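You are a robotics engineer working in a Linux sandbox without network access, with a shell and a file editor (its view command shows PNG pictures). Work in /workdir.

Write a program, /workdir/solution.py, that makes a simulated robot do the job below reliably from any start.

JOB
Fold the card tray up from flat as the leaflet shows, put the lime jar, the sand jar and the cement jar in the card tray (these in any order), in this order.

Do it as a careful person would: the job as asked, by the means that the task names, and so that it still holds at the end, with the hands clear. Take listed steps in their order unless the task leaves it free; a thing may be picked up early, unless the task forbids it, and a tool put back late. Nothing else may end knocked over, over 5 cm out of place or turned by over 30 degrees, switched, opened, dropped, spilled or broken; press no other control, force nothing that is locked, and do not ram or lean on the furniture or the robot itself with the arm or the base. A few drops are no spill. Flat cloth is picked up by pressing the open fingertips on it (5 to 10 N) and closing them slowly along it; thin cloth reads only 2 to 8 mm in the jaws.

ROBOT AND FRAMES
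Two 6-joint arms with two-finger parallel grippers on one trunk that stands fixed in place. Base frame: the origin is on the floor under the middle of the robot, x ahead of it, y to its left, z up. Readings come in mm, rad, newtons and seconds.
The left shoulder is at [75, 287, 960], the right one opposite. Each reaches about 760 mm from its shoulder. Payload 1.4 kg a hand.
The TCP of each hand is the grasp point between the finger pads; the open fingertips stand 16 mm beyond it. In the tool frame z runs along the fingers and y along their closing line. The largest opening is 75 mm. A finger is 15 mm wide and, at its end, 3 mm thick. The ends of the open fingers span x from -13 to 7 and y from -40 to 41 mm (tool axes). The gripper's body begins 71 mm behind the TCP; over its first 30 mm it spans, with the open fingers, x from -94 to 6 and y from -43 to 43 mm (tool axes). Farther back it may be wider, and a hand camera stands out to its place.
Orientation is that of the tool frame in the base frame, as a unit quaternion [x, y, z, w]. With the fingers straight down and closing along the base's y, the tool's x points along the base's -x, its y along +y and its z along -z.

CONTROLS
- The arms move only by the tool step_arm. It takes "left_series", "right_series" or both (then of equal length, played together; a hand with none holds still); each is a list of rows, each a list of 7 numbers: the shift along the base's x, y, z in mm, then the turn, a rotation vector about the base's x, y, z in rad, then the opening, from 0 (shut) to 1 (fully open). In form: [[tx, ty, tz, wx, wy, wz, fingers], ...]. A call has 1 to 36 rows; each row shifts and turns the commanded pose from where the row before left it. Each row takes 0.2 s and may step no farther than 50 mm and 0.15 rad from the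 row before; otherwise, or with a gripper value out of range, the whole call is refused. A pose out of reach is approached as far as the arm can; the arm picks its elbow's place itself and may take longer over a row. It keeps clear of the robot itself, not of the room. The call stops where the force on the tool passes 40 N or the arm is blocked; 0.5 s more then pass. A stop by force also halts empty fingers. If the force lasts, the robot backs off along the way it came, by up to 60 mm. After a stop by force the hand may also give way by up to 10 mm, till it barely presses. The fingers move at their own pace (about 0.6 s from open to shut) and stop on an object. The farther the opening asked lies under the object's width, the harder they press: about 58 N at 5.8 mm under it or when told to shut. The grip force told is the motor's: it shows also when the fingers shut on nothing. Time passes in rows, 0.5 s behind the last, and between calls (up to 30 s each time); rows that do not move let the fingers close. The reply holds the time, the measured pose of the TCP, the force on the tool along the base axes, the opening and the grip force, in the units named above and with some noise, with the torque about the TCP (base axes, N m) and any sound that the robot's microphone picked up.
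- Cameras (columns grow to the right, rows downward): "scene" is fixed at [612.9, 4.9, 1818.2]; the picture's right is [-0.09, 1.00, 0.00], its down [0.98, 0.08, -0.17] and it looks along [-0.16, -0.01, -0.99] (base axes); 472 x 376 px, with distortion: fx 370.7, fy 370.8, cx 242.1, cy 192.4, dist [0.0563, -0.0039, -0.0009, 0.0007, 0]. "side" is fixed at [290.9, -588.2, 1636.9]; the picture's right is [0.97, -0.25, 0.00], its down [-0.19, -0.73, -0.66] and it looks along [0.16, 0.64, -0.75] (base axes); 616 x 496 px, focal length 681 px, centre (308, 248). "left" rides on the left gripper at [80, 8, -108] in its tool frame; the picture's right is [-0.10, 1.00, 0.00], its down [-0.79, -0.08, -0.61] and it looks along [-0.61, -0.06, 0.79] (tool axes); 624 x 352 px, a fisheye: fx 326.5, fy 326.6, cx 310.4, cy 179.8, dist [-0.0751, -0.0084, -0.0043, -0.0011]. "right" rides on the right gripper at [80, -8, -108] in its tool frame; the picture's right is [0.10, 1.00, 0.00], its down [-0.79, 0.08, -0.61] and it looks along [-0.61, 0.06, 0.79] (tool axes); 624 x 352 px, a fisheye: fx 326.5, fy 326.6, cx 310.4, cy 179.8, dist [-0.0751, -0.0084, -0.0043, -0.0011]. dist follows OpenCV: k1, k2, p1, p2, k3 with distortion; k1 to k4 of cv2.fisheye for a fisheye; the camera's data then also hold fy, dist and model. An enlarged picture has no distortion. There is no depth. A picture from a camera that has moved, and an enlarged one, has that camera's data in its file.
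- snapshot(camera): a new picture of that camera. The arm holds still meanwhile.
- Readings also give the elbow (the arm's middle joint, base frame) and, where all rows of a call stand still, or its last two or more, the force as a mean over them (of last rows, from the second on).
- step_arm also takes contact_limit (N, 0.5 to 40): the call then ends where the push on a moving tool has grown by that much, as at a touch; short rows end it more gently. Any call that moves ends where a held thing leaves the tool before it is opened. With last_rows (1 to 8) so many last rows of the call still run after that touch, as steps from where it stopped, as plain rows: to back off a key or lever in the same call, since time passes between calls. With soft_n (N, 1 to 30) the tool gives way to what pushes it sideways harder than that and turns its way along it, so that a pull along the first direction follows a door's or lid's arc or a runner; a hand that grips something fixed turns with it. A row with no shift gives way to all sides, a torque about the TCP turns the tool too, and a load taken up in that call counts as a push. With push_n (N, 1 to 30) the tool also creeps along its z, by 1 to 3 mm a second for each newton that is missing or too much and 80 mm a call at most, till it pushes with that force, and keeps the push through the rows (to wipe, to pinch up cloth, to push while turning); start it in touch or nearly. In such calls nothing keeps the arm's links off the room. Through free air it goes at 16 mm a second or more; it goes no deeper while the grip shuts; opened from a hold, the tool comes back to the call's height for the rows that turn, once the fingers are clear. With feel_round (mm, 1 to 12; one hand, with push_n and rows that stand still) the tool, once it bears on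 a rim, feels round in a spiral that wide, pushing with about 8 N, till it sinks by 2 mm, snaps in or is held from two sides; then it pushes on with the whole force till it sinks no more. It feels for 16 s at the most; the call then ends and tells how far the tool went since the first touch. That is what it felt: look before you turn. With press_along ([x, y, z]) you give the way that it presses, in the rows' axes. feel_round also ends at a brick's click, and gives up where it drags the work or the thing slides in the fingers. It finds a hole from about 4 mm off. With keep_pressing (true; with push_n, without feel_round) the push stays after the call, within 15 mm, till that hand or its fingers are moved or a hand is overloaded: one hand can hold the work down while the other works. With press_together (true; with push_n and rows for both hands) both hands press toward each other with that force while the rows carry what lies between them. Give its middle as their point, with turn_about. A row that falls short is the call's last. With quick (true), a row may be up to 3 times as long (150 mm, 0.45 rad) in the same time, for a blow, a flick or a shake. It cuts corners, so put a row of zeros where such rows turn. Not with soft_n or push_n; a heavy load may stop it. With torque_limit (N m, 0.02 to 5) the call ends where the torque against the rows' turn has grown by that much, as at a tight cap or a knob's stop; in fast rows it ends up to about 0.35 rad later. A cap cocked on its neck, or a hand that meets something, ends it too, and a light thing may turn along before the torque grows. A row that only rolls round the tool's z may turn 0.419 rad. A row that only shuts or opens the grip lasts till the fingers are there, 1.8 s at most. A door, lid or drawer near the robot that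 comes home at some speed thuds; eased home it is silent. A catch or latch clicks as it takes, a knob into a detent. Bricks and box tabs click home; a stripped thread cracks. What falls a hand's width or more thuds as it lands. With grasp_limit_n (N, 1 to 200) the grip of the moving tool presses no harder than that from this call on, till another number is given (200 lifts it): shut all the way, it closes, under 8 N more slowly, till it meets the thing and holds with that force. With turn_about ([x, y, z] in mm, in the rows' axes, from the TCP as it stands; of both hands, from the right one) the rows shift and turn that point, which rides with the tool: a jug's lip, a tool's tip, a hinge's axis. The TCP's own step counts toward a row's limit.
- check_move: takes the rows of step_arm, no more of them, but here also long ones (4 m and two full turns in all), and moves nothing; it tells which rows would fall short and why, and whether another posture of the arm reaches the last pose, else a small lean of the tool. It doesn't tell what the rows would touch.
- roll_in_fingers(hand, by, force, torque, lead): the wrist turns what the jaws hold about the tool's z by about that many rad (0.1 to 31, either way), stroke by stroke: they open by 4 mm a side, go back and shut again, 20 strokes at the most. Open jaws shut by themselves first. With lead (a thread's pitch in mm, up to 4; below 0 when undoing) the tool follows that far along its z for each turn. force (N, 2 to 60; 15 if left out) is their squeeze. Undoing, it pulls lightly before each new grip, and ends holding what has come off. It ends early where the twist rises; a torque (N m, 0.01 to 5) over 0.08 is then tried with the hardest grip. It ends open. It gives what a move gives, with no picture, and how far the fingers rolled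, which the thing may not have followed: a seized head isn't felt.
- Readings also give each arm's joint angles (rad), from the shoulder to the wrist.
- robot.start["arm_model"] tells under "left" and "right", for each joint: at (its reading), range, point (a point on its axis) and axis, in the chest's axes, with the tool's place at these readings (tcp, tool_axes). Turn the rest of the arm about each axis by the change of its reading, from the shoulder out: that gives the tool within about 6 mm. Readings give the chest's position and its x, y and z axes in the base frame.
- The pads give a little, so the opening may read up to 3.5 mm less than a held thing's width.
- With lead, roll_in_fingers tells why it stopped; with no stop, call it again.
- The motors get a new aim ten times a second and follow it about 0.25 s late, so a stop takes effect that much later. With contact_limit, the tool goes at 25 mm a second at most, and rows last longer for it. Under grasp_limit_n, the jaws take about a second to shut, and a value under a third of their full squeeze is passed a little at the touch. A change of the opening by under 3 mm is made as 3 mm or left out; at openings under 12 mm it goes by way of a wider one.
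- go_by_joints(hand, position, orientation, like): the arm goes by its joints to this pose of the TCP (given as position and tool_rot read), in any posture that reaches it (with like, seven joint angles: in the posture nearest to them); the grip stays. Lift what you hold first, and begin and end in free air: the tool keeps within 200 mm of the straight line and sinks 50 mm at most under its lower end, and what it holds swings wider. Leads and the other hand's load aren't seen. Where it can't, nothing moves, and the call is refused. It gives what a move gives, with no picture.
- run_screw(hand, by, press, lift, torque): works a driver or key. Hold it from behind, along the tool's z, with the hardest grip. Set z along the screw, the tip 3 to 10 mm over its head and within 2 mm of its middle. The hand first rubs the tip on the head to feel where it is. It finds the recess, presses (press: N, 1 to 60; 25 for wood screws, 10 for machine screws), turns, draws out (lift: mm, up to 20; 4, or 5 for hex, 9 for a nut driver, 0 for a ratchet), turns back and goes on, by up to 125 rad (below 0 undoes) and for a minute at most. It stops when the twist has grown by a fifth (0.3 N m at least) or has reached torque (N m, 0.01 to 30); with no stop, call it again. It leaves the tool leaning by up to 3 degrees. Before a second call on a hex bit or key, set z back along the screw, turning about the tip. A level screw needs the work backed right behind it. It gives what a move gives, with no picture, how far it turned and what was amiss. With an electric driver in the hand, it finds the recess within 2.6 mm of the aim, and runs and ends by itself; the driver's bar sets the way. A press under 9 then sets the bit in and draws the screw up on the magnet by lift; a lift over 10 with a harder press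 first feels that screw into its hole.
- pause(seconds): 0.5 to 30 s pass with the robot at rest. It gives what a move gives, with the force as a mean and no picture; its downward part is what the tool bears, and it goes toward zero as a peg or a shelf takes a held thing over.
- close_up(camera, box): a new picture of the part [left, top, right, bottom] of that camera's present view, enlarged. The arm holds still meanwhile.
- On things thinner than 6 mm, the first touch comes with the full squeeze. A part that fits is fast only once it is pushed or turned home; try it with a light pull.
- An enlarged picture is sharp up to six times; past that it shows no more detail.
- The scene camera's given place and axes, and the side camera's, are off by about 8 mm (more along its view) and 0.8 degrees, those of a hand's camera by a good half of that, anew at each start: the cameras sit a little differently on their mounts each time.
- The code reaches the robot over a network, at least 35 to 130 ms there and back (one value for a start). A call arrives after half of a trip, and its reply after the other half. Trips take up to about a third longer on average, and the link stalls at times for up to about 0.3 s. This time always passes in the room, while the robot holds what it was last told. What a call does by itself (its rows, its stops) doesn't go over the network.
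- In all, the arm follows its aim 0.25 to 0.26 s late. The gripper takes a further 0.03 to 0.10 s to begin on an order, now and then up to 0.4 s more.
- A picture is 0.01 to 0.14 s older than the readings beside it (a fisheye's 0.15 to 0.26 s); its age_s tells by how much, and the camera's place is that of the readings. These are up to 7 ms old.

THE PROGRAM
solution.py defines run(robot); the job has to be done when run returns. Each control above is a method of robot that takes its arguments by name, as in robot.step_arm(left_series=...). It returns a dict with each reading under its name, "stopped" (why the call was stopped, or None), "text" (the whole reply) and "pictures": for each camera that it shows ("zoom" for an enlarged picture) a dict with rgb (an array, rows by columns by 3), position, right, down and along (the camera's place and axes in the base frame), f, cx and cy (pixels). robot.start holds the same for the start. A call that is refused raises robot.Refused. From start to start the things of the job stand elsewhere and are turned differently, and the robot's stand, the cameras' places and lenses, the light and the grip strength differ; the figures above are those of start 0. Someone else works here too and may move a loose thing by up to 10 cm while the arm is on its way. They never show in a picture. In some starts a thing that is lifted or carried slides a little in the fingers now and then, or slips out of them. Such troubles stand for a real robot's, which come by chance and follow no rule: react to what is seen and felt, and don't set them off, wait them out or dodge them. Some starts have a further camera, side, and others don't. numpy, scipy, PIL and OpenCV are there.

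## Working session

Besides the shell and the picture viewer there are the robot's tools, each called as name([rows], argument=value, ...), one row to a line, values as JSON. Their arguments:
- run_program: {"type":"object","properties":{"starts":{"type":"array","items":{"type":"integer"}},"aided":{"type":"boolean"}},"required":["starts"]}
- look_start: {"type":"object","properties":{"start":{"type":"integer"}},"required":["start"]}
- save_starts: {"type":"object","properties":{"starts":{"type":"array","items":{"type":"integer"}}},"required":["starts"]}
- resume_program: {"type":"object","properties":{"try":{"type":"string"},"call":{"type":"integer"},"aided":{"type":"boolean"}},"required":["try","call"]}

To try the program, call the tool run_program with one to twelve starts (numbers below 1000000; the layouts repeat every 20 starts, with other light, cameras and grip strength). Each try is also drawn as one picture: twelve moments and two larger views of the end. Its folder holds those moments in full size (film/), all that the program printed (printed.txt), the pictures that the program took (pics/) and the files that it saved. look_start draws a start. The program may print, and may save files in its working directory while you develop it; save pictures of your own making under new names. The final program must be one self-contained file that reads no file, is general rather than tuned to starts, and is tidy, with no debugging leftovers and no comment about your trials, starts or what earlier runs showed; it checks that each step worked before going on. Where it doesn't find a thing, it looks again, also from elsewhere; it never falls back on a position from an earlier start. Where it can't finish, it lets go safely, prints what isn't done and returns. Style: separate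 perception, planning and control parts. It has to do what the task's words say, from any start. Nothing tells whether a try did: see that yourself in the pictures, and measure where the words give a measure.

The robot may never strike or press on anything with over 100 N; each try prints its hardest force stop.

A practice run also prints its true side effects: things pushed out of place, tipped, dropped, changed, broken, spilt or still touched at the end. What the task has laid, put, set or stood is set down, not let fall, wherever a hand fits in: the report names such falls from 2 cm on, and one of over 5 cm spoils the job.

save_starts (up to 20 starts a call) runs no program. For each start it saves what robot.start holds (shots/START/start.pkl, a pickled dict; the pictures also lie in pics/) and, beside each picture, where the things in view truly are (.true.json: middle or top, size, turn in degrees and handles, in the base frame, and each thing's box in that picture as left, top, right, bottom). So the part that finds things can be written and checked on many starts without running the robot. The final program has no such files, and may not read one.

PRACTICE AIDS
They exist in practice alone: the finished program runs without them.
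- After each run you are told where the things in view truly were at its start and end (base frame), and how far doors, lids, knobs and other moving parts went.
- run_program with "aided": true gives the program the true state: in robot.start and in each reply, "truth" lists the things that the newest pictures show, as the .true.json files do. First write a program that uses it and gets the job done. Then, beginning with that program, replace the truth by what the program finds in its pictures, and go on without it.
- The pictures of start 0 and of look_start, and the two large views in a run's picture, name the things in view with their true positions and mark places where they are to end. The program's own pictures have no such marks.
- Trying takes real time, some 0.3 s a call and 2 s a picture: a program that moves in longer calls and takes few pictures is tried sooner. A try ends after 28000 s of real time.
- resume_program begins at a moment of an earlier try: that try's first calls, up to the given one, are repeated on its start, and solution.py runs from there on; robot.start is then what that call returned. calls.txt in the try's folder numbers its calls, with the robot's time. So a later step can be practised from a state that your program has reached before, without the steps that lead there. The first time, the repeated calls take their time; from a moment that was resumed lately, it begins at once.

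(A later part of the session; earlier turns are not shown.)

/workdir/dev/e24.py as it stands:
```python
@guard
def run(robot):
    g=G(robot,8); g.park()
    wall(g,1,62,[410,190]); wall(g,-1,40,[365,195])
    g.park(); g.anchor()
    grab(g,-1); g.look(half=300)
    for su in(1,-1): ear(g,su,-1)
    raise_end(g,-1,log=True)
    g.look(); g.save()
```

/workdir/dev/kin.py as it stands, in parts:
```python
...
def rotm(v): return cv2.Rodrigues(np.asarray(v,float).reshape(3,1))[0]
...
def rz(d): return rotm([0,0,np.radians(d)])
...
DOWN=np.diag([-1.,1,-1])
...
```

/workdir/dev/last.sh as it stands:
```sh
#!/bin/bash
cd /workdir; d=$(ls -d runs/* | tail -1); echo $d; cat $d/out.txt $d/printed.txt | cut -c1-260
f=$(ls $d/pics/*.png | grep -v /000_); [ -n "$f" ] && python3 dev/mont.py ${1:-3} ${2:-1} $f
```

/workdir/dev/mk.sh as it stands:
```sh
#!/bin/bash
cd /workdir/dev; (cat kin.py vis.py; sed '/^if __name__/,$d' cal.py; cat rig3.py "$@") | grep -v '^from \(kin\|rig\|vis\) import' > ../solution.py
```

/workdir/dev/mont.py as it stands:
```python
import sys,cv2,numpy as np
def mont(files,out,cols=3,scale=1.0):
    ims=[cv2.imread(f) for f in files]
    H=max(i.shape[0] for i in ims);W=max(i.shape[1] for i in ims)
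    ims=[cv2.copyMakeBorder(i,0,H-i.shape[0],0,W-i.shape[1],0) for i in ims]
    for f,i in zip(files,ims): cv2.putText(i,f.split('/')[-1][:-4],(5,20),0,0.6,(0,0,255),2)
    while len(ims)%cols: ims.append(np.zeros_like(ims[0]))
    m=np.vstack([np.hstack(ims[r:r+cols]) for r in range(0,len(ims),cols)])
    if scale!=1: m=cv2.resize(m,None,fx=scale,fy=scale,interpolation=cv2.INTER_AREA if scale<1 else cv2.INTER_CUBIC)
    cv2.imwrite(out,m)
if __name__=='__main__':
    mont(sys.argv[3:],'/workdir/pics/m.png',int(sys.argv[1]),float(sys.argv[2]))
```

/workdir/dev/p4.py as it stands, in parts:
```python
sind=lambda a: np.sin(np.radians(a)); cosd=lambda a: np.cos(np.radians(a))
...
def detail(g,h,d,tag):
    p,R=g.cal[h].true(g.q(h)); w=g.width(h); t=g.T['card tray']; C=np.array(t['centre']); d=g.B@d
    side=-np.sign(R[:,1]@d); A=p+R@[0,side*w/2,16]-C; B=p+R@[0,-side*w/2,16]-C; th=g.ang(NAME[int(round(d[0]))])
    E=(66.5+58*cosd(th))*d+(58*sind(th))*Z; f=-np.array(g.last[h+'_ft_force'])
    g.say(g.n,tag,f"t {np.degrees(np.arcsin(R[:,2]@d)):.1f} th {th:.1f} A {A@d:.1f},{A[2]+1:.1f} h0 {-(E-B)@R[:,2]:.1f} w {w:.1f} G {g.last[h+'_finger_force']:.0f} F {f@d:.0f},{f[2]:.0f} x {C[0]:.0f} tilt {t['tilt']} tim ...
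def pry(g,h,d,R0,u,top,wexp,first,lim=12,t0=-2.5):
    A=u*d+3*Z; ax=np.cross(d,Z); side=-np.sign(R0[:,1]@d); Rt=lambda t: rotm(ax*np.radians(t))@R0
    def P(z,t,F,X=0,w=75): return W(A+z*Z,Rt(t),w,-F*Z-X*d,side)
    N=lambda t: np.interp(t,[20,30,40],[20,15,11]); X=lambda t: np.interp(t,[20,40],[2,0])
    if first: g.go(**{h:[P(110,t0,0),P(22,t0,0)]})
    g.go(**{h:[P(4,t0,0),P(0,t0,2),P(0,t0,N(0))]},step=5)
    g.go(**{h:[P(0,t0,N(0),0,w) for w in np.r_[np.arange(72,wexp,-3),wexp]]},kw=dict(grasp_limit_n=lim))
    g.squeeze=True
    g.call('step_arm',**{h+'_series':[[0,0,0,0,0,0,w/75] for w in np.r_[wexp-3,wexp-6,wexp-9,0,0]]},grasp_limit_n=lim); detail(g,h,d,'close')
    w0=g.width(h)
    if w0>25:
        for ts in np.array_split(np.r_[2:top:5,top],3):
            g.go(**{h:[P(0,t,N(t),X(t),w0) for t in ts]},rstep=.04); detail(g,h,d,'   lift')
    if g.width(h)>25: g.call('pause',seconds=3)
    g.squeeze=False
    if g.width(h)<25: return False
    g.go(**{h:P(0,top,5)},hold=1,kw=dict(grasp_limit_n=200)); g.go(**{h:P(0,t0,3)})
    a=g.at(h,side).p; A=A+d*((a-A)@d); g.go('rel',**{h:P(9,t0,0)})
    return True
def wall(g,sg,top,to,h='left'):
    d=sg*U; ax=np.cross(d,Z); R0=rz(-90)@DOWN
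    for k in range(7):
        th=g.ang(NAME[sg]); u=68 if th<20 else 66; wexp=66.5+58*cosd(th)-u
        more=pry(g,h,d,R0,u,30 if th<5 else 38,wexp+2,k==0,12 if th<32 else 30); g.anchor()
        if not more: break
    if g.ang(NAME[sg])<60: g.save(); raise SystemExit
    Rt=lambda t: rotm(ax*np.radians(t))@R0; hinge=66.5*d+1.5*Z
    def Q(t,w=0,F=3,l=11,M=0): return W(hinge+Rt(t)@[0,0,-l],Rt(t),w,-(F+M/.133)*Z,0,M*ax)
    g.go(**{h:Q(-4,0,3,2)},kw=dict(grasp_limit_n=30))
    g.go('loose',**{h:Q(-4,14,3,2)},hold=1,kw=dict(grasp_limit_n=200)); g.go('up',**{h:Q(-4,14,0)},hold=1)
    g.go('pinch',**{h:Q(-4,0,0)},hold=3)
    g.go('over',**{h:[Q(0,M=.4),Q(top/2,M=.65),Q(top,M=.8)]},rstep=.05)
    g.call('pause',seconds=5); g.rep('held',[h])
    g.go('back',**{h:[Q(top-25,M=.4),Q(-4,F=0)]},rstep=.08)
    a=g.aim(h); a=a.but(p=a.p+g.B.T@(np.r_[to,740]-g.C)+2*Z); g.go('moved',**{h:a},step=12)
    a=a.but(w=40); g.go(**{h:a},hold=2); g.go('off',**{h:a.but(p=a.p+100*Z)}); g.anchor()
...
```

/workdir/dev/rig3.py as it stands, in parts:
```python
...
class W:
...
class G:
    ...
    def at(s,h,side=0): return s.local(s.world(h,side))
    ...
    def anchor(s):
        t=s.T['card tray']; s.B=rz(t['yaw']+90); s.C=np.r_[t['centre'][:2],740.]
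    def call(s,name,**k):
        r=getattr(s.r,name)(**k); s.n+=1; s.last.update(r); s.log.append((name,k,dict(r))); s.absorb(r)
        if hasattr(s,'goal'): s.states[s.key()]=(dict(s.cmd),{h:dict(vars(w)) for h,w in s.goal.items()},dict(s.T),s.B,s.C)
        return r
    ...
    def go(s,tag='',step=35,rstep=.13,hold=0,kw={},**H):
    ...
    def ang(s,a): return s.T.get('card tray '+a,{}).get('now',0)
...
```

```bash
cd /workdir; python3 - <<'E'
s=open('dev/p4.py').read()
s=s.replace("lim=12,t0=-2.5","lim=12,t0=-5")
s=s.replace("def Q(t,w=0,F=3,l=11,M=0)","def Q(t,w=0,F=3,l=20,M=0)")
s=s.replace("Q(-4,14,3,2)","Q(-4,22,3,2)").replace("Q(-4,14,0)","Q(-4,22,0)")
s=s.replace("g.go('over',**{h:[Q(0,M=.4),Q(top/2,M=.65),Q(top,M=.8)]},rstep=.05)","g.go('over',**{h:[Q(0,M=.4),Q(top/2,M=.65)]},rstep=.05)\n    for t in(top-15,top-7,top): g.go('over',**{h:Q(t,M=.8)},rstep=.05)")
s=s.replace("g.go('pinch',**{h:Q(-4,0,0)},hold=3)","g.go('pinch',**{h:[Q(-4,w,0) for w in(14,6,0)]},hold=3)")
open('dev/p4.py','w').write(s)
E
bash dev/mk.sh p4.py e24.py; python3 dev/dry.py 8
```

```text
(no output)
```

run_program(starts=[8], aided=true)

```text
start 8: the program ran to its end; ended at 24 s after 9 calls; force stops 0; side effects: keep box back is still touched; picture: runs/039_start8/film.png
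truly, at the start (base frame, mm): card tray middle [365.0, 180.0, 741.0], turned -90.0 degrees; lime jar middle [323.0, -140.0, 777.0], turned -90.0 degrees; card tray inside top [369.0, 180.0, 743.0], turned -90.0 degrees; sand jar middle [405.0, -140.0, 777.0], turned -90.0 degrees; cement jar middle [487.0, -140.0, 777.0], turned -90.0 degrees; jar tray middle [405.0, -140.0, 745.0], turned -90.0 degrees; card tray front wall middle [269.0, 180.0, 741.0], turned to 0.0 degrees (shut 90.0, open 0.0); card tray right inner wall middle [365.0, -22.0, 741.0], turned to 0.0 degrees (shut 90.0, open 0.0); card tray right front ear middle [271.0, 45.0, 741.0], turned to 0.0 degrees (shut 90.0, open 0.0); card tray right wall top middle [365.0, 10.0, 741.0], turned to 0.0 degrees (shut 90.0, open 0.0); card tray right outer wall middle [365.0, 42.0, 741.0], turned to 0.0 degrees (shut 90.0, open 0.0); card tray back wall middle [461.0, 180.0, 741.0], turned to 0.0 degrees (shut 90.0, open 0.0); card tray left front ear middle [271.0, 315.0, 741.0], turned to 0.0 degrees (shut 90.0, open 0.0); card tray left outer wall middle [365.0, 318.0, 741.0], turned to 0.0 degrees (shut 90.0, open 0.0); card tray right back ear middle [459.0, 45.0, 741.0], turned to 0.0 degrees (shut 90.0, open 0.0); card tray left wall top middle [365.0, 350.0, 741.0], turned to 0.0 degrees (shut 90.0, open 0.0)
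truly, at the end (base frame, mm): card tray middle [369.0, 180.0, 742.0], turned -90.0 degrees; lime jar middle [323.0, -140.0, 777.0], turned -90.0 degrees; card tray inside top [373.0, 180.0, 743.0], turned -90.0 degrees; sand jar middle [405.0, -140.0, 777.0], turned -90.0 degrees; cement jar middle [487.0, -140.0, 777.0], turned -90.0 degrees; card tray back wall middle [464.0, 180.0, 741.0], turned to -0.0 degrees (shut 90.0, open 0.0); card tray left back ear middle [463.0, 315.0, 742.0], turned to 0.2 degrees (shut 90.0, open 0.0); card tray right back ear middle [463.0, 46.0, 742.0], turned to 0.1 degrees (shut 90.0, open 0.0); card tray left outer wall middle [369.0, 318.0, 742.0], turned to 0.0 degrees (shut 90.0, open 0.0); card tray right outer wall middle [369.0, 43.0, 742.0], turned to 0.1 degrees (shut 90.0, open 0.0); card tray front wall middle [273.0, 180.0, 742.0], turned to -0.0 degrees (shut 90.0, open 0.0); card tray left wall top middle [368.0, 350.0, 742.0], turned to -0.0 degrees (shut 90.0, open 0.0); card tray right wall top middle [369.0, 10.0, 742.0], turned to -0.0 degrees (shut 90.0, open 0.0); card tray left inner wall middle [368.0, 382.0, 742.0], turned to -0.0 degrees (shut 90.0, open 0.0); card tray left front ear middle [274.0, 315.0, 742.0], turned to -0.0 degrees (shut 90.0, open 0.0); card tray right front ear middle [275.0, 45.0, 742.0], turned to -0.0 degrees (shut 90.0, open 0.0)
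truly, parts that move: card tray front wall turns from 90 (shut) to 0 (open) degrees: 0 at the start, 0 to 0 on the way, -0 at the end; card tray right inner wall turns from 90 (shut) to 0 (open) degrees: 0 at the start, 0 to 0 on the way, -0 at the end; card tray right front ear turns from 90 (shut) to 0 (open) degrees: 0 at the start, 0 to 0 on the way, -0 at the end; card tray right wall top turns from 90 (shut) to 0 (open) degrees: 0 at the start, 0 to 0 on the way, -0 at the end; card tray right outer wall turns from 90 (shut) to 0 (open) degrees: 0 at the start, 0 to 0.1 on the way, 0.1 at the end; card tray back wall turns from 90 (shut) to 0 (open) degrees: 0 at the start, 0 to 0.1 on the way, -0 at the end; card tray left front ear turns from 90 (shut) to 0 (open) degrees: 0 at the start, 0 to 0 on the way, -0 at the end; card tray left outer wall turns from 90 (shut) to 0 (open) degrees: 0 at the start, 0 to 0 on the way, 0 at the end
```

```bash
cd /workdir; bash dev/last.sh 2 | sed 's/ tilt 0//; s/ yaw 0//' | grep -v '   lift'
```

```text
runs/039_start8
6 close t -3.0 th 0.0 A 79.1,-2.0 h0 5.4 w 44.3 G 12 F -1,-21 x 369 time 17.4
```

```bash
cd /workdir; python3 - <<'E'
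s=open('dev/p4.py').read()
a=s.index("def pry"); b=s.index("    if g.ang(NAME[sg])<60")
new='''def pry(g,h,d,R0,th,top,first,shut):
    ax=np.cross(d,Z); side=-np.sign(R0[:,1]@d); Rt=lambda t: rotm(ax*np.radians(t))@R0
    w=58*cosd(th)-1.5*sind(th)+1; e=66.5+58*cosd(th)-5.5*sind(th)
    B=lambda u,z,F=0,X=0: W(u*d+z*Z,Rt(-7),w,-F*Z-X*d,-side)
    if first: g.go(**{h:[B(e+9,110),B(e+9,20)]})
    g.go(**{h:[B(e+9,4),B(e+9,0,2.5),B(e-2,0,2.5,1.2)]},step=4,hold=1); detail(g,h,d,'touch')
    A=(g.at(h,side).p@d+3)*d+3*Z
    def P(t,F,X=0,w=w,z=0): return W(A+z*Z,Rt(t),w,-F*Z-X*d,side)
    N=lambda t: np.interp(t,[20,30,40],[21,15,11]); X=lambda t: np.interp(t,[20,40],[2,0])
    g.go(**{h:[P(-4.5,4,1),P(-4.5,N(0),1)]},step=5); detail(g,h,d,'press')
    if shut:
        g.call('step_arm',**{h+'_series':[[0,0,0,0,0,0,x/75] for x in np.r_[w-4,w-8,0,0]]},grasp_limit_n=30); detail(g,h,d,'shut'); g.goal[h].w=0
        return False
    g.go(**{h:P(-4.5,N(0),2,w-4.5)},hold=2,kw=dict(grasp_limit_n=10 if th<5 else 13)); detail(g,h,d,'close')
    for ts in np.array_split(np.r_[2:top:5,top],3):
        g.go(**{h:[P(t,N(t),X(t),w-4.5) for t in ts]},rstep=.04); detail(g,h,d,'   lift')
    g.call('pause',seconds=3)
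    g.go(**{h:P(top,5,0,72)},hold=1,kw=dict(grasp_limit_n=200)); g.go(**{h:P(-3,3,0,72)})
    a=g.at(h,side).p; A=A+d*((a-A)@d); g.go('rel',**{h:P(-5,0,0,72,9)})
    return True
def wall(g,sg,top,to,h='left'):
    d=sg*U; ax=np.cross(d,Z); R0=rz(-90)@DOWN
    for k in range(7):
        th=g.ang(NAME[sg])
        more=pry(g,h,d,R0,th,30 if th<5 else 38,k==0,th>32); g.anchor()
        if not more: break
'''
open('dev/p4.py','w').write(s[:a]+new+s[b:])
E
bash dev/mk.sh p4.py e24.py; python3 dev/dry.py 8
```

```text
(no output)
```

run_program(starts=[8], aided=true)

```text
start 8: the program ran to its end; ended at 145 s after 73 calls; force stops 0; side effects: none; picture: runs/040_start8/film.png
truly, at the start (base frame, mm): card tray middle [365.0, 180.0, 741.0], turned -90.0 degrees; lime jar middle [323.0, -140.0, 777.0], turned -90.0 degrees; card tray inside top [369.0, 180.0, 743.0], turned -90.0 degrees; sand jar middle [405.0, -140.0, 777.0], turned -90.0 degrees; cement jar middle [487.0, -140.0, 777.0], turned -90.0 degrees; jar tray middle [405.0, -140.0, 745.0], turned -90.0 degrees; card tray front wall middle [269.0, 180.0, 741.0], turned to 0.0 degrees (shut 90.0, open 0.0); card tray right inner wall middle [365.0, -22.0, 741.0], turned to 0.0 degrees (shut 90.0, open 0.0); card tray right front ear middle [271.0, 45.0, 741.0], turned to 0.0 degrees (shut 90.0, open 0.0); card tray right wall top middle [365.0, 10.0, 741.0], turned to 0.0 degrees (shut 90.0, open 0.0); card tray right outer wall middle [365.0, 42.0, 741.0], turned to 0.0 degrees (shut 90.0, open 0.0); card tray back wall middle [461.0, 180.0, 741.0], turned to 0.0 degrees (shut 90.0, open 0.0); card tray left front ear middle [271.0, 315.0, 741.0], turned to 0.0 degrees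 (shut 90.0, open 0.0); card tray left outer wall middle [365.0, 318.0, 741.0], turned to 0.0 degrees (shut 90.0, open 0.0); card tray right back ear middle [459.0, 45.0, 741.0], turned to 0.0 degrees (shut 90.0, open 0.0); card tray left wall top middle [365.0, 350.0, 741.0], turned to 0.0 degrees (shut 90.0, open 0.0)
truly, at the end (base frame, mm): card tray middle [362.0, 181.0, 742.0], turned -90.0 degrees; lime jar middle [323.0, -140.0, 777.0], turned -90.0 degrees; card tray inside top [366.0, 181.0, 743.0], turned -90.0 degrees; sand jar middle [405.0, -140.0, 777.0], turned -90.0 degrees; cement jar middle [487.0, -140.0, 777.0], turned -90.0 degrees; card tray back wall middle [458.0, 181.0, 741.0], turned to 0.0 degrees (shut 90.0, open 0.0); card tray left back ear middle [456.0, 315.0, 742.0], turned to 0.0 degrees (shut 90.0, open 0.0); card tray right back ear middle [456.0, 46.0, 742.0], turned to 0.0 degrees (shut 90.0, open 0.0); card tray left outer wall middle [362.0, 318.0, 742.0], turned to 0.0 degrees (shut 90.0, open 0.0); card tray right outer wall middle [362.0, 43.0, 742.0], turned to 0.0 degrees (shut 90.0, open 0.0); card tray left wall top middle [362.0, 351.0, 742.0], turned to -0.0 degrees (shut 90.0, open 0.0); card tray right wall top middle [362.0, 11.0, 742.0], turned to -0.0 degrees (shut 90.0, open 0.0); card tray front wall middle [266.0, 181.0, 742.0], turned to -0.0 degrees (shut 90.0, open 0.0); card tray left inner wall middle [362.0, 383.0, 742.0], turned to -0.0 degrees (shut 90.0, open 0.0); card tray right inner wall middle [362.0, -21.0, 742.0], turned to -0.0 degrees (shut 90.0, open 0.0); card tray leaflet middle [716.0, 211.0, 873.0], turned -105.0 degrees
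truly, parts that move: card tray front wall turns from 90 (shut) to 0 (open) degrees: 0 at the start, 0 to 0 on the way, -0 at the end; card tray right inner wall turns from 90 (shut) to 0 (open) degrees: 0 at the start, 0 to 0 on the way, -0 at the end; card tray right front ear turns from 90 (shut) to 0 (open) degrees: 0 at the start, 0 to 0 on the way, 0 at the end; card tray right wall top turns from 90 (shut) to 0 (open) degrees: 0 at the start, 0 to 0 on the way, -0 at the end; card tray right outer wall turns from 90 (shut) to 0 (open) degrees: 0 at the start, 0 to 0 on the way, 0 at the end; card tray back wall turns from 90 (shut) to 0 (open) degrees: 0 at the start, 0 to 0 on the way, 0 at the end; card tray left front ear turns from 90 (shut) to 0 (open) degrees: 0 at the start, 0 to 0 on the way, 0 at the end; card tray left outer wall turns from 90 (shut) to 0 (open) degrees: 0 at the start, 0 to 0 on the way, 0 at the end
```

```bash
cd /workdir; bash dev/last.sh 2 | sed 's/ tilt 0//; s/ yaw 0//'
```

```text
runs/040_start8
4 touch t -5.9 th 0.0 A 70.0,6.8 h0 -0.2 w 59.2 G 0 F -4,-4 x 365 time 8.5
5 press t -4.4 th 0.0 A 72.0,0.7 h0 4.4 w 58.6 G 0 F 2,-22 x 365 time 10.8
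6 close t -4.0 th 0.0 A 73.4,-1.4 h0 6.0 w 55.3 G 0 F -1,-23 x 365 time 12.0
7    lift t 10.8 th 0.0 A 67.8,-2.4 h0 -7.3 w 54.8 G 0 F -5,-22 x 365 time 14.4
8    lift t 20.5 th 0.0 A 67.3,-2.6 h0 -16.7 w 54.5 G 0 F -5,-20 x 365 time 16.2
9    lift t 28.8 th 0.0 A 68.0,-0.9 h0 -25.6 w 54.6 G 0 F -4,-15 x 365 time 17.9
13 rel  l [75,0,13] d[0,0,1] F[3,0,1] w72/0 | tray [0, 0, 2] 
14 touch t -5.7 th 0.0 A 70.7,5.3 h0 1.1 w 59.2 G 1 F -4,-4 x 365 time 28.1
15 press t -4.3 th 0.0 A 73.4,-0.9 h0 5.8 w 58.5 G 0 F 1,-23 x 365 time 30.7
16 close t -3.9 th 0.0 A 75.0,-2.0 h0 6.3 w 55.3 G 0 F -2,-23 x 365 time 31.9
17    lift t 10.4 th 0.0 A 68.6,-2.7 h0 -6.4 w 54.8 G 0 F -4,-23 x 365 time 34.2
18    lift t 20.3 th 0.0 A 68.2,-2.9 h0 -15.9 w 54.5 G 0 F -4,-20 x 365 time 36.0
19    lift t 28.4 th 0.0 A 68.9,-1.6 h0 -24.2 w 54.6 G 0 F -4,-15 x 365 time 37.6
23 rel  l [76,0,13] d[0,0,1] F[5,-2,-1] w72/0 | tray [-1, 0, 2] 
24 touch t -5.5 th 0.0 A 71.3,5.2 h0 0.9 w 59.2 G 1 F -1,-3 x 364 time 47.9
25 press t -4.3 th 0.0 A 73.8,-1.1 h0 5.9 w 58.6 G 0 F 4,-22 x 364 time 50.5
26 close t -3.9 th 0.0 A 75.4,-2.7 h0 7.0 w 55.3 G 0 F -1,-22 x 364 time 51.6
27    lift t 10.4 th 0.0 A 70.5,-2.2 h0 -6.6 w 54.8 G 0 F -5,-23 x 364 time 54.0
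28    lift t 20.4 th 0.0 A 69.5,-2.3 h0 -16.1 w 54.5 G 0 F -4,-22 x 364 time 55.8
29    lift t 29.0 th 0.0 A 70.1,-1.3 h0 -24.3 w 54.6 G 0 F -1,-16 x 364 time 57.4
33 rel  l [78,0,13] d[1,0,1] F[7,-2,-2] w72/0 | tray [0, 0, 2] 
34 touch t -5.7 th 0.0 A 72.0,5.3 h0 0.9 w 58.9 G 1 F -5,-2 x 364 time 67.9
35 press t -4.6 th 0.0 A 74.3,-0.6 h0 5.7 w 58.3 G 0 F 6,-23 x 364 time 70.5
36 close t -3.8 th 0.0 A 76.6,-2.2 h0 6.3 w 55.1 G 0 F -0,-22 x 364 time 71.7
37    lift t 10.6 th 0.0 A 70.4,-2.6 h0 -6.4 w 54.5 G 0 F -4,-21 x 364 time 74.1
38    lift t 20.2 th 0.0 A 70.1,-2.5 h0 -15.5 w 54.3 G 0 F -3,-19 x 364 time 75.8
39    lift t 28.9 th 0.0 A 72.1,-1.1 h0 -23.4 w 54.5 G 0 F 0,-17 x 364 time 77.8
43 rel  l [77,-1,15] d[1,-1,3] F[4,-1,-1] w72/0 | tray [-1, 0, 2] 
44 touch t -5.6 th 0.0 A 72.3,5.2 h0 1.0 w 58.9 G 1 F -3,-2 x 363 time 88.2
45 press t -4.5 th 0.0 A 74.5,-0.5 h0 5.5 w 58.2 G 0 F 2,-23 x 363 time 90.8
46 close t -3.9 th 0.0 A 76.5,-2.1 h0 6.4 w 55.0 G 0 F -1,-22 x 363 time 91.9
47    lift t 10.4 th 0.0 A 70.5,-3.8 h0 -5.0 w 54.5 G 0 F -5,-22 x 363 time 94.3
48    lift t 20.1 th 0.0 A 69.9,-3.7 h0 -14.3 w 54.3 G 0 F -4,-21 x 363 time 96.1
49    lift t 28.1 th 0.0 A 70.3,-2.6 h0 -22.3 w 54.3 G 0 F -2,-15 x 363 time 97.7
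53 rel  l [78,0,14] d[1,0,2] F[7,-2,0] w72/0 | tray [-1, 1, 2] 
54 touch t -6.3 th 0.0 A 69.1,6.1 h0 1.0 w 59.3 G 1 F -7,-2 x 362 time 108.2
55 press t -4.6 th 0.0 A 71.3,-0.5 h0 5.7 w 58.7 G 0 F 1,-22 x 362 time 110.6
56 close t -4.2 th 0.0 A 72.1,-1.9 h0 6.7 w 55.5 G 0 F -1,-22 x 362 time 111.7
57    lift t 10.6 th 0.0 A 67.2,-3.3 h0 -6.4 w 54.9 G 0 F -6,-22 x 362 time 114.1
58    lift t 20.2 th 0.0 A 66.1,-3.4 h0 -16.0 w 54.6 G 0 F -6,-21 x 362 time 115.9
59    lift t 28.6 th 0.0 A 67.7,-2.4 h0 -24.2 w 54.8 G 0 F -1,-18 x 362 time 117.5
63 rel  l [75,-1,13] d[1,-1,1] F[7,-3,-2] w72/0 | tray [0, 0, 2] 
64 touch t -5.5 th 0.0 A 72.0,5.3 h0 0.7 w 59.3 G 1 F -5,-3 x 362 time 127.7
65 press t -4.5 th 0.0 A 74.6,-0.3 h0 5.2 w 58.7 G 0 F -0,-22 x 362 time 130.3
66 close t -3.7 th 0.0 A 77.1,-1.5 h0 5.6 w 55.5 G 0 F -0,-22 x 362 time 131.4
67    lift t 10.6 th 0.0 A 70.2,-3.4 h0 -5.7 w 54.9 G 0 F -4,-22 x 362 time 133.8
68    lift t 20.3 th 0.0 A 69.2,-3.8 h0 -14.6 w 54.6 G 0 F -4,-22 x 362 time 135.6
69    lift t 28.6 th 0.0 A 70.1,-2.5 h0 -22.9 w 54.7 G 0 F -2,-16 x 362 time 137.2
73 rel  l [77,0,13] d[0,0,1] F[6,-2,0] w72/0 | tray [0, 0, 2] 
```

```bash
cd /workdir; ls; ls dev; cat dev/rig3.py
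```

```text
dev
pics
runs
shots
solution.py
start0
tab.py
aik.py
cal.py
dry.py
e1.py
e10.py
e11.py
e12.py
e13.py
e14.py
e15.py
e16.py
e17.py
e18.py
e19.py
e2.py
e20.py
e21.py
e22.py
e23.py
e24.py
e25.py
e3.py
e4.py
e5.py
e6.py
e7.py
e8.py
e9.py
kin.py
last.sh
lg.py
lib0.py
lt.py
mk.sh
mont.py
p1.py
p2.py
p3.py
p4.py
rect.py
rig.py
rig2.py
rig3.py
t1.py
t2.py
t3.py
t4.py
t5.py
t6.py
t7.py
t8.py
vis.py
x_start0.pkl
x_start8.pkl
SHORT={'front wall':'F','back wall':'B','right front ear':'rfe','right back ear':'rbe','left front ear':'lfe','left back ear':'lbe','right outer wall':'ro','right wall top':'rt','right inner wall':'ri','left outer wall':'lo','left wall top':'lt','left inner wall':'li'}
KP=np.array([80,80,80,10,10,10.]); FLEX=np.radians([.1,.1,.2,.4,.4,.1])
Z=np.array([0,0,1.]); U=np.array([1.,0,0]); V=np.array([0,1.,0])
class W:
    def __init__(s,p,R,w=0,F=(0,0,0),side=0,M=(0,0,0)): s.p=np.array(p,float); s.R=R; s.w=w; s.F=np.array(F,float); s.side=side; s.M=np.array(M,float)
    def off(s): return np.array([-1,s.side*s.w/2,16.])
    def on(s,side): return W(s.p+s.R[:,1]*(side-s.side)*s.w/2,s.R,s.w,s.F,side,s.M)
    def but(s,**k): return W(**{**dict(p=s.p,R=s.R,w=s.w,F=s.F,side=s.side,M=s.M),**k})
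    def into(s,B,C): return W(C+B@s.p,B@s.R,s.w,B@s.F,s.side,B@s.M)
class G:
    def __init__(s,robot,n):
        import glob
        st0=pickle.load(open(f'/workdir/shots/{n}/start.pkl','rb')); s.st0=st0
        s.r=robot; s.last=dict(robot.start); s.n=0; s.log=[]; s.out=open('out.txt','w'); s.states={}; s.squeeze=False
        H=('left','right'); s.kin={h:Kin(st0,h) for h in H}
        X=pickle.load(open(f'/workdir/dev/x_start{n}.pkl','rb')); s.cal={h:Cal(s.kin[h],h,X[h]) for h in H}
        s.T={}; s.absorb(robot.start); old=None
        for f in sorted(glob.glob('/workdir/runs/*/st.pkl')) if robot.start['t']>0 else []:
            for k,v in pickle.load(open(f,'rb')).items():
                if abs(k[0]-s.key()[0])<1.01 and np.abs(np.subtract(k,s.key())[1:]).max()<1.5: old=v
        s.qc={h:s.q(h) for h in H}
        if old:
            s.cmd,goal,T,s.B,s.C=old; s.T={**T,**s.T}; s.goal={h:W(**goal[h]) for h in H}; s.say('resumed')
        else:
            s.anchor(); s.cmd={h:s.pose(h) for h in H}; s.goal={h:s.world(h) for h in H}
    def say(s,*a): print(*a,file=s.out,flush=True)
    def key(s): return (round(s.last['t'],1),*s.last['left_position'],*s.last['right_position'])
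    def save(s): pickle.dump((dict(s.r.start),s.log),open('log.pkl','wb')); pickle.dump(s.states,open('st.pkl','wb'))
    def q(s,h): return np.array(s.last[h+'_joint angles'])[JI]
    def pose(s,h): return np.array(s.last[h+'_position'],float),Rot.from_quat(s.last[h+'_tool_rot']).as_matrix()
    def width(s,h): return s.last[h+'_width']
    def world(s,h,side=0):
        p,R=s.cal[h].true(s.q(h)); w=W(p,R,s.width(h),side=side); w.p=p+R@w.off(); return w
    def local(s,w): return w.into(s.B.T,-s.B.T@s.C)
    def at(s,h,side=0): return s.local(s.world(h,side))
    def aim(s,h): return s.local(s.goal[h])
    def absorb(s,r):
        for t in r.get('truth',[]): s.T[t['name']]=t
        s.seen={t['name'] for t in r.get('truth',[])}
    def anchor(s):
        t=s.T['card tray']; s.B=rz(t['yaw']+90); s.C=np.r_[t['centre'][:2],740.]
    def call(s,name,**k):
        r=getattr(s.r,name)(**k); s.n+=1; s.last.update(r); s.log.append((name,k,dict(r))); s.absorb(r)
        if hasattr(s,'goal'): s.states[s.key()]=(dict(s.cmd),{h:dict(vars(w)) for h,w in s.goal.items()},dict(s.T),s.B,s.C)
        return r
    def nominal(s,h,w):
        pn,Rn,q,e=s.cal[h].solve(w.p-w.R@w.off(),w.R,s.qc[h]); s.qc[h]=q
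        if e>1 and getattr(s,'short',-1)!=s.n: s.short=s.n; s.say('   IK short',h,round(e),np.degrees(q),s.local(w).p)
        if np.any(w.F) or np.any(w.M):
            pp,RR,P,A,_=s.kin[h].chain(q); tau=np.cross(A,pp+RR@w.off()-P)@w.F/1000+A@w.M
            pn,Rn=s.kin[h].fk(q+tau/KP+FLEX*tau)
        return pn,Rn
    def rows(s,h,ws,step,rstep):
        rows=[]
        for w in ws:
            a=s.goal[h].on(w.side); d=rv(w.R@a.R.T)
            n=int(np.ceil(max(1,np.linalg.norm(w.p-a.p)/step,np.linalg.norm(d)/rstep,np.linalg.norm(w.F-a.F)/2.5,abs(w.w-a.w)/(8 if w.side else 99))-1e-6))
            for j in range(1,n+1):
                f=j/n; m=W(a.p+f*(w.p-a.p),rotm(d*f)@a.R,a.w+f*(w.w-a.w),a.F+f*(w.F-a.F),w.side,a.M+f*(w.M-a.M)); pn,Rn=s.nominal(h,m)
                dp=pn-s.cmd[h][0]; dr=rv(Rn@s.cmd[h][1].T); k=int(np.ceil(max(1e-9,np.linalg.norm(dp)/49,np.linalg.norm(dr)/.149)))
                rows+=[[*map(float,dp/k),*map(float,dr/k),0. if s.squeeze else float(np.clip(m.w/75,0,1))]]*k; s.cmd[h]=(pn,Rn)
            s.goal[h]=w
        return rows
    def go(s,tag='',step=35,rstep=.13,hold=0,kw={},**H):
        rows={h:s.rows(h,[w.into(s.B,s.C) for w in (ws if isinstance(ws,list) else [ws])],step,rstep) for h,ws in H.items()}
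        N=max(map(len,rows.values()))+hold
        for r in rows.values(): r+=[[0]*6+[r[-1][6]]]*(N-len(r))
        for i in range(0,N,36):
            r=s.call('step_arm',**{h+'_series':v[i:i+36] for h,v in rows.items()},**kw)
            bad=[l for l in r['text'].split('\n') if 'out of reach' in l]
            if r['stopped'] or bad:
                s.rep(tag,H); s.say('STOP',r['stopped'],bad); s.look(); s.save(); raise SystemExit
        if tag: s.rep(tag,H)
    def state(s):
        t=s.T['card tray']; d=s.B.T@(np.array(t['centre'])-s.C)
        return f"tray{'' if 'card tray' in s.seen else '?'} {d.round().astype(int).tolist()} yaw {t['yaw']+90:.0f} tilt {t['tilt']:.0f} "+' '.join(f"{b}={s.ang(a):.0f}{'' if 'card tray '+a in s.seen else '?'}" for a,b in SHORT.items() if abs(s.ang(a))>=1.5)
    def ang(s,a): return s.T.get('card tray '+a,{}).get('now',0)
    def rep(s,tag,hs=()):
        o=''; I=lambda x: str(np.round(x).astype(int).tolist()).replace(' ','')
        for h in hs:
            a=s.aim(h); m=s.at(h,a.side); o+=f" {h[0]} {I(m.p)} d{I(m.p-a.p)} F{I(-s.B.T@s.last[h+'_ft_force'])} w{s.width(h):.0f}/{s.last[h+'_finger_force']:.0f}"
        snd=[l for l in s.last['text'].split('\n') if 'sound' in l or 'hear' in l or 'click' in l]
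        s.say(s.n,tag,o,'|',s.state(),*snd)
    def look(s,cam='side',P=(0,0,30),half=260):
        c=s.st0['pictures'][cam]; P=s.C+s.B@np.array(P,float)
        u,v=project(c,P); k=half*c['f']/((P-c['position'])@c['along']); H,Wd=c['rgb'].shape[:2]
        return s.call('close_up',camera=cam,box=[int(max(0,u-k)),int(max(0,v-k*.8)),int(min(Wd,u+k)),int(min(H,v+k*.8))])
    def park(s,hs=('left','right'),snap=True):
        P={'left':[250,470,1000],'right':[250,-400,1000]}
        s.go(**{h:s.local(W(P[h],DOWN,0)) for h in hs},step=45)
        if snap: s.call('snapshot',camera='scene')
def guard(f):
    def run(robot):
        try: f(robot)
        except SystemExit: pass
    return run
```

```bash
cd /workdir; cat dev/p4.py; echo ------; cat dev/e24.py; echo -----; cat dev/mk.sh; cat dev/last.sh
```

```text
sind=lambda a: np.sin(np.radians(a)); cosd=lambda a: np.cos(np.radians(a))
HAND={1:'left',-1:'right'}; NAME={1:'back wall',-1:'front wall'}; O=(0,0,0)
def detail(g,h,d,tag):
    p,R=g.cal[h].true(g.q(h)); w=g.width(h); t=g.T['card tray']; C=np.array(t['centre']); d=g.B@d
    side=-np.sign(R[:,1]@d); A=p+R@[0,side*w/2,16]-C; B=p+R@[0,-side*w/2,16]-C; th=g.ang(NAME[int(round(d[0]))])
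    E=(66.5+58*cosd(th))*d+(58*sind(th))*Z; f=-np.array(g.last[h+'_ft_force'])
    g.say(g.n,tag,f"t {np.degrees(np.arcsin(R[:,2]@d)):.1f} th {th:.1f} A {A@d:.1f},{A[2]+1:.1f} h0 {-(E-B)@R[:,2]:.1f} w {w:.1f} G {g.last[h+'_finger_force']:.0f} F {f@d:.0f},{f[2]:.0f} x {C[0]:.0f} tilt {t['tilt']} time {g.last['t']}")
def pry(g,h,d,R0,th,top,first,shut):
    ax=np.cross(d,Z); side=-np.sign(R0[:,1]@d); Rt=lambda t: rotm(ax*np.radians(t))@R0
    w=58*cosd(th)-1.5*sind(th)+1; e=66.5+58*cosd(th)-5.5*sind(th)
    B=lambda u,z,F=0,X=0: W(u*d+z*Z,Rt(-7),w,-F*Z-X*d,-side)
    if first: g.go(**{h:[B(e+9,110),B(e+9,20)]})
    g.go(**{h:[B(e+9,4),B(e+9,0,2.5),B(e-2,0,2.5,1.2)]},step=4,hold=1); detail(g,h,d,'touch')
    A=(g.at(h,side).p@d+3)*d+3*Z
    def P(t,F,X=0,w=w,z=0): return W(A+z*Z,Rt(t),w,-F*Z-X*d,side)
    N=lambda t: np.interp(t,[20,30,40],[21,15,11]); X=lambda t: np.interp(t,[20,40],[2,0])
    g.go(**{h:[P(-4.5,4,1),P(-4.5,N(0),1)]},step=5); detail(g,h,d,'press')
    if shut:
        g.call('step_arm',**{h+'_series':[[0,0,0,0,0,0,x/75] for x in np.r_[w-4,w-8,0,0]]},grasp_limit_n=30); detail(g,h,d,'shut'); g.goal[h].w=0
        return False
    g.go(**{h:P(-4.5,N(0),2,w-4.5)},hold=2,kw=dict(grasp_limit_n=10 if th<5 else 13)); detail(g,h,d,'close')
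    for ts in np.array_split(np.r_[2:top:5,top],3):
        g.go(**{h:[P(t,N(t),X(t),w-4.5) for t in ts]},rstep=.04); detail(g,h,d,'   lift')
    g.call('pause',seconds=3)
    g.go(**{h:P(top,5,0,72)},hold=1,kw=dict(grasp_limit_n=200)); g.go(**{h:P(-3,3,0,72)})
    a=g.at(h,side).p; A=A+d*((a-A)@d); g.go('rel',**{h:P(-5,0,0,72,9)})
    return True
def wall(g,sg,top,to,h='left'):
    d=sg*U; ax=np.cross(d,Z); R0=rz(-90)@DOWN
    for k in range(7):
        th=g.ang(NAME[sg])
        more=pry(g,h,d,R0,th,30 if th<5 else 38,k==0,th>32); g.anchor()
        if not more: break
    if g.ang(NAME[sg])<60: g.save(); raise SystemExit
    Rt=lambda t: rotm(ax*np.radians(t))@R0; hinge=66.5*d+1.5*Z
    def Q(t,w=0,F=3,l=20,M=0): return W(hinge+Rt(t)@[0,0,-l],Rt(t),w,-(F+M/.133)*Z,0,M*ax)
    g.go(**{h:Q(-4,0,3,2)},kw=dict(grasp_limit_n=30))
    g.go('loose',**{h:Q(-4,22,3,2)},hold=1,kw=dict(grasp_limit_n=200)); g.go('up',**{h:Q(-4,22,0)},hold=1)
    g.go('pinch',**{h:[Q(-4,w,0) for w in(14,6,0)]},hold=3)
    g.go('over',**{h:[Q(0,M=.4),Q(top/2,M=.65)]},rstep=.05)
    for t in(top-15,top-7,top): g.go('over',**{h:Q(t,M=.8)},rstep=.05)
    g.call('pause',seconds=5); g.rep('held',[h])
    g.go('back',**{h:[Q(top-25,M=.4),Q(-4,F=0)]},rstep=.08)
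    a=g.aim(h); a=a.but(p=a.p+g.B.T@(np.r_[to,740]-g.C)+2*Z); g.go('moved',**{h:a},step=12)
    a=a.but(w=40); g.go(**{h:a},hold=2); g.go('off',**{h:a.but(p=a.p+100*Z)}); g.anchor()
def grab(g,sv,lean=20,v=80):
    h=HAND[-sv]; R=rx(sv*lean)@rz(sv*90)@DOWN; p=np.array([-66.5,-sv*v,9])
    g.go(**{h:[W(p+[-2,0,110],R,50),W(p+[-2,0,25],R,50)]}); g.go(**{h:W(p,R,50)},step=6)
    g.go(**{h:[W(p,R,w) for w in (40,30,20,10,0)]},hold=3); g.go('grab',**{h:W(p,R,0,-14*Z,0,[0,.2,0])}); g.anchor()
def ear(g,su,sv,top=142,wait=3,r=42,l=30,t=20):
    h=HAND[sv]; th=g.ang(NAME[su]); R=rx(-sv*t)@rz(-sv*70)@DOWN
    H=np.array([su*(66.5+l*cosd(th)),sv*105,1.5+l*sind(th)]); n=np.array([-su*sind(th),0,cosd(th)]); e=sv*V
    def P(a,dz=0): return W(H+r*(cosd(a)*e+sind(a)*n)+(9+5*sind(max(a,0)))*(sind(a)*e-cosd(a)*n)+dz*Z,R)
    g.go(**{h:[P(-30,70),P(-30)]})
    g.go('ear',**{h:[P(a) for a in np.linspace(-15,top,16)]})
    g.call('pause',seconds=wait)
    g.go('off',**{h:[P(top-25),P(top-50),P(top-70,5),P(top-70,70)]})
def E(sv,side,s,z,t,w,Fs=0,Fz=0,u=0,lean=12): return W(sv*s*V+z*Z+u*U,rx(-sv*t)@ry(-lean)@DOWN,w,sv*Fs*V+Fz*Z,side*sv)
def raise_end(g,sv,t0=18,log=False):
    h=HAND[sv]; o=HAND[-sv]; P=lambda s,z,t,Fs=0,Fz=0,w=75: E(sv,1,s,z,t,w,Fs,Fz,-8)
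    a=g.aim(o); g.go('lifted',**{o:[a.but(F=O),a.but(F=O,M=O,p=a.p+25*Z)]},step=6)
    g.go(**{h:[P(244,100,t0),P(244,22,t0)]})
    g.go(**{h:[P(244,6,t0),P(242,3,t0,0,-1)]},step=5)
    g.go('in',**{h:P(220,3,t0+7,0,-1)},step=4,hold=1)
    g.go('down',**{o:[a.but(F=O),a]},step=6)
    path=[P(218,10,25,-1,.5),P(214,24,25,-1,.8),P(202,44,25,-1.5,.8),P(182,65,25,-1.5,.6),P(156,84,25,-2),P(128,96,25,-2.5),P(95,92,25,-2.5,-1.5,60),P(72,76,25,-2,-3,50)]
    if log:
        for k,w in enumerate(path): g.go(f'p{k}',**{h:w},step=3 if k<3 else 5)
    else: g.go(**{h:path[:3]},step=3); g.go('up',**{h:path[3:]},step=5)
    g.call('pause',seconds=5); g.rep('held',[h])
    g.go('rel',**{h:[P(100,95,25,w=60),P(135,100,25),P(180,105,25),P(190,150,25)]},step=15)
------
@guard
def run(robot):
    g=G(robot,8); g.park()
    wall(g,1,62,[410,190]); wall(g,-1,40,[365,195])
    g.park(); g.anchor()
    grab(g,-1); g.look(half=300)
    for su in(1,-1): ear(g,su,-1)
    raise_end(g,-1,log=True)
    g.look(); g.save()
-----
#!/bin/bash
cd /workdir/dev; (cat kin.py vis.py; sed '/^if __name__/,$d' cal.py; cat rig3.py "$@") | grep -v '^from \(kin\|rig\|vis\) import' > ../solution.py
#!/bin/bash
cd /workdir; d=$(ls -d runs/* | tail -1); echo $d; cat $d/out.txt $d/printed.txt | cut -c1-260
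f=$(ls $d/pics/*.png | grep -v /000_); [ -n "$f" ] && python3 dev/mont.py ${1:-3} ${2:-1} $f
```

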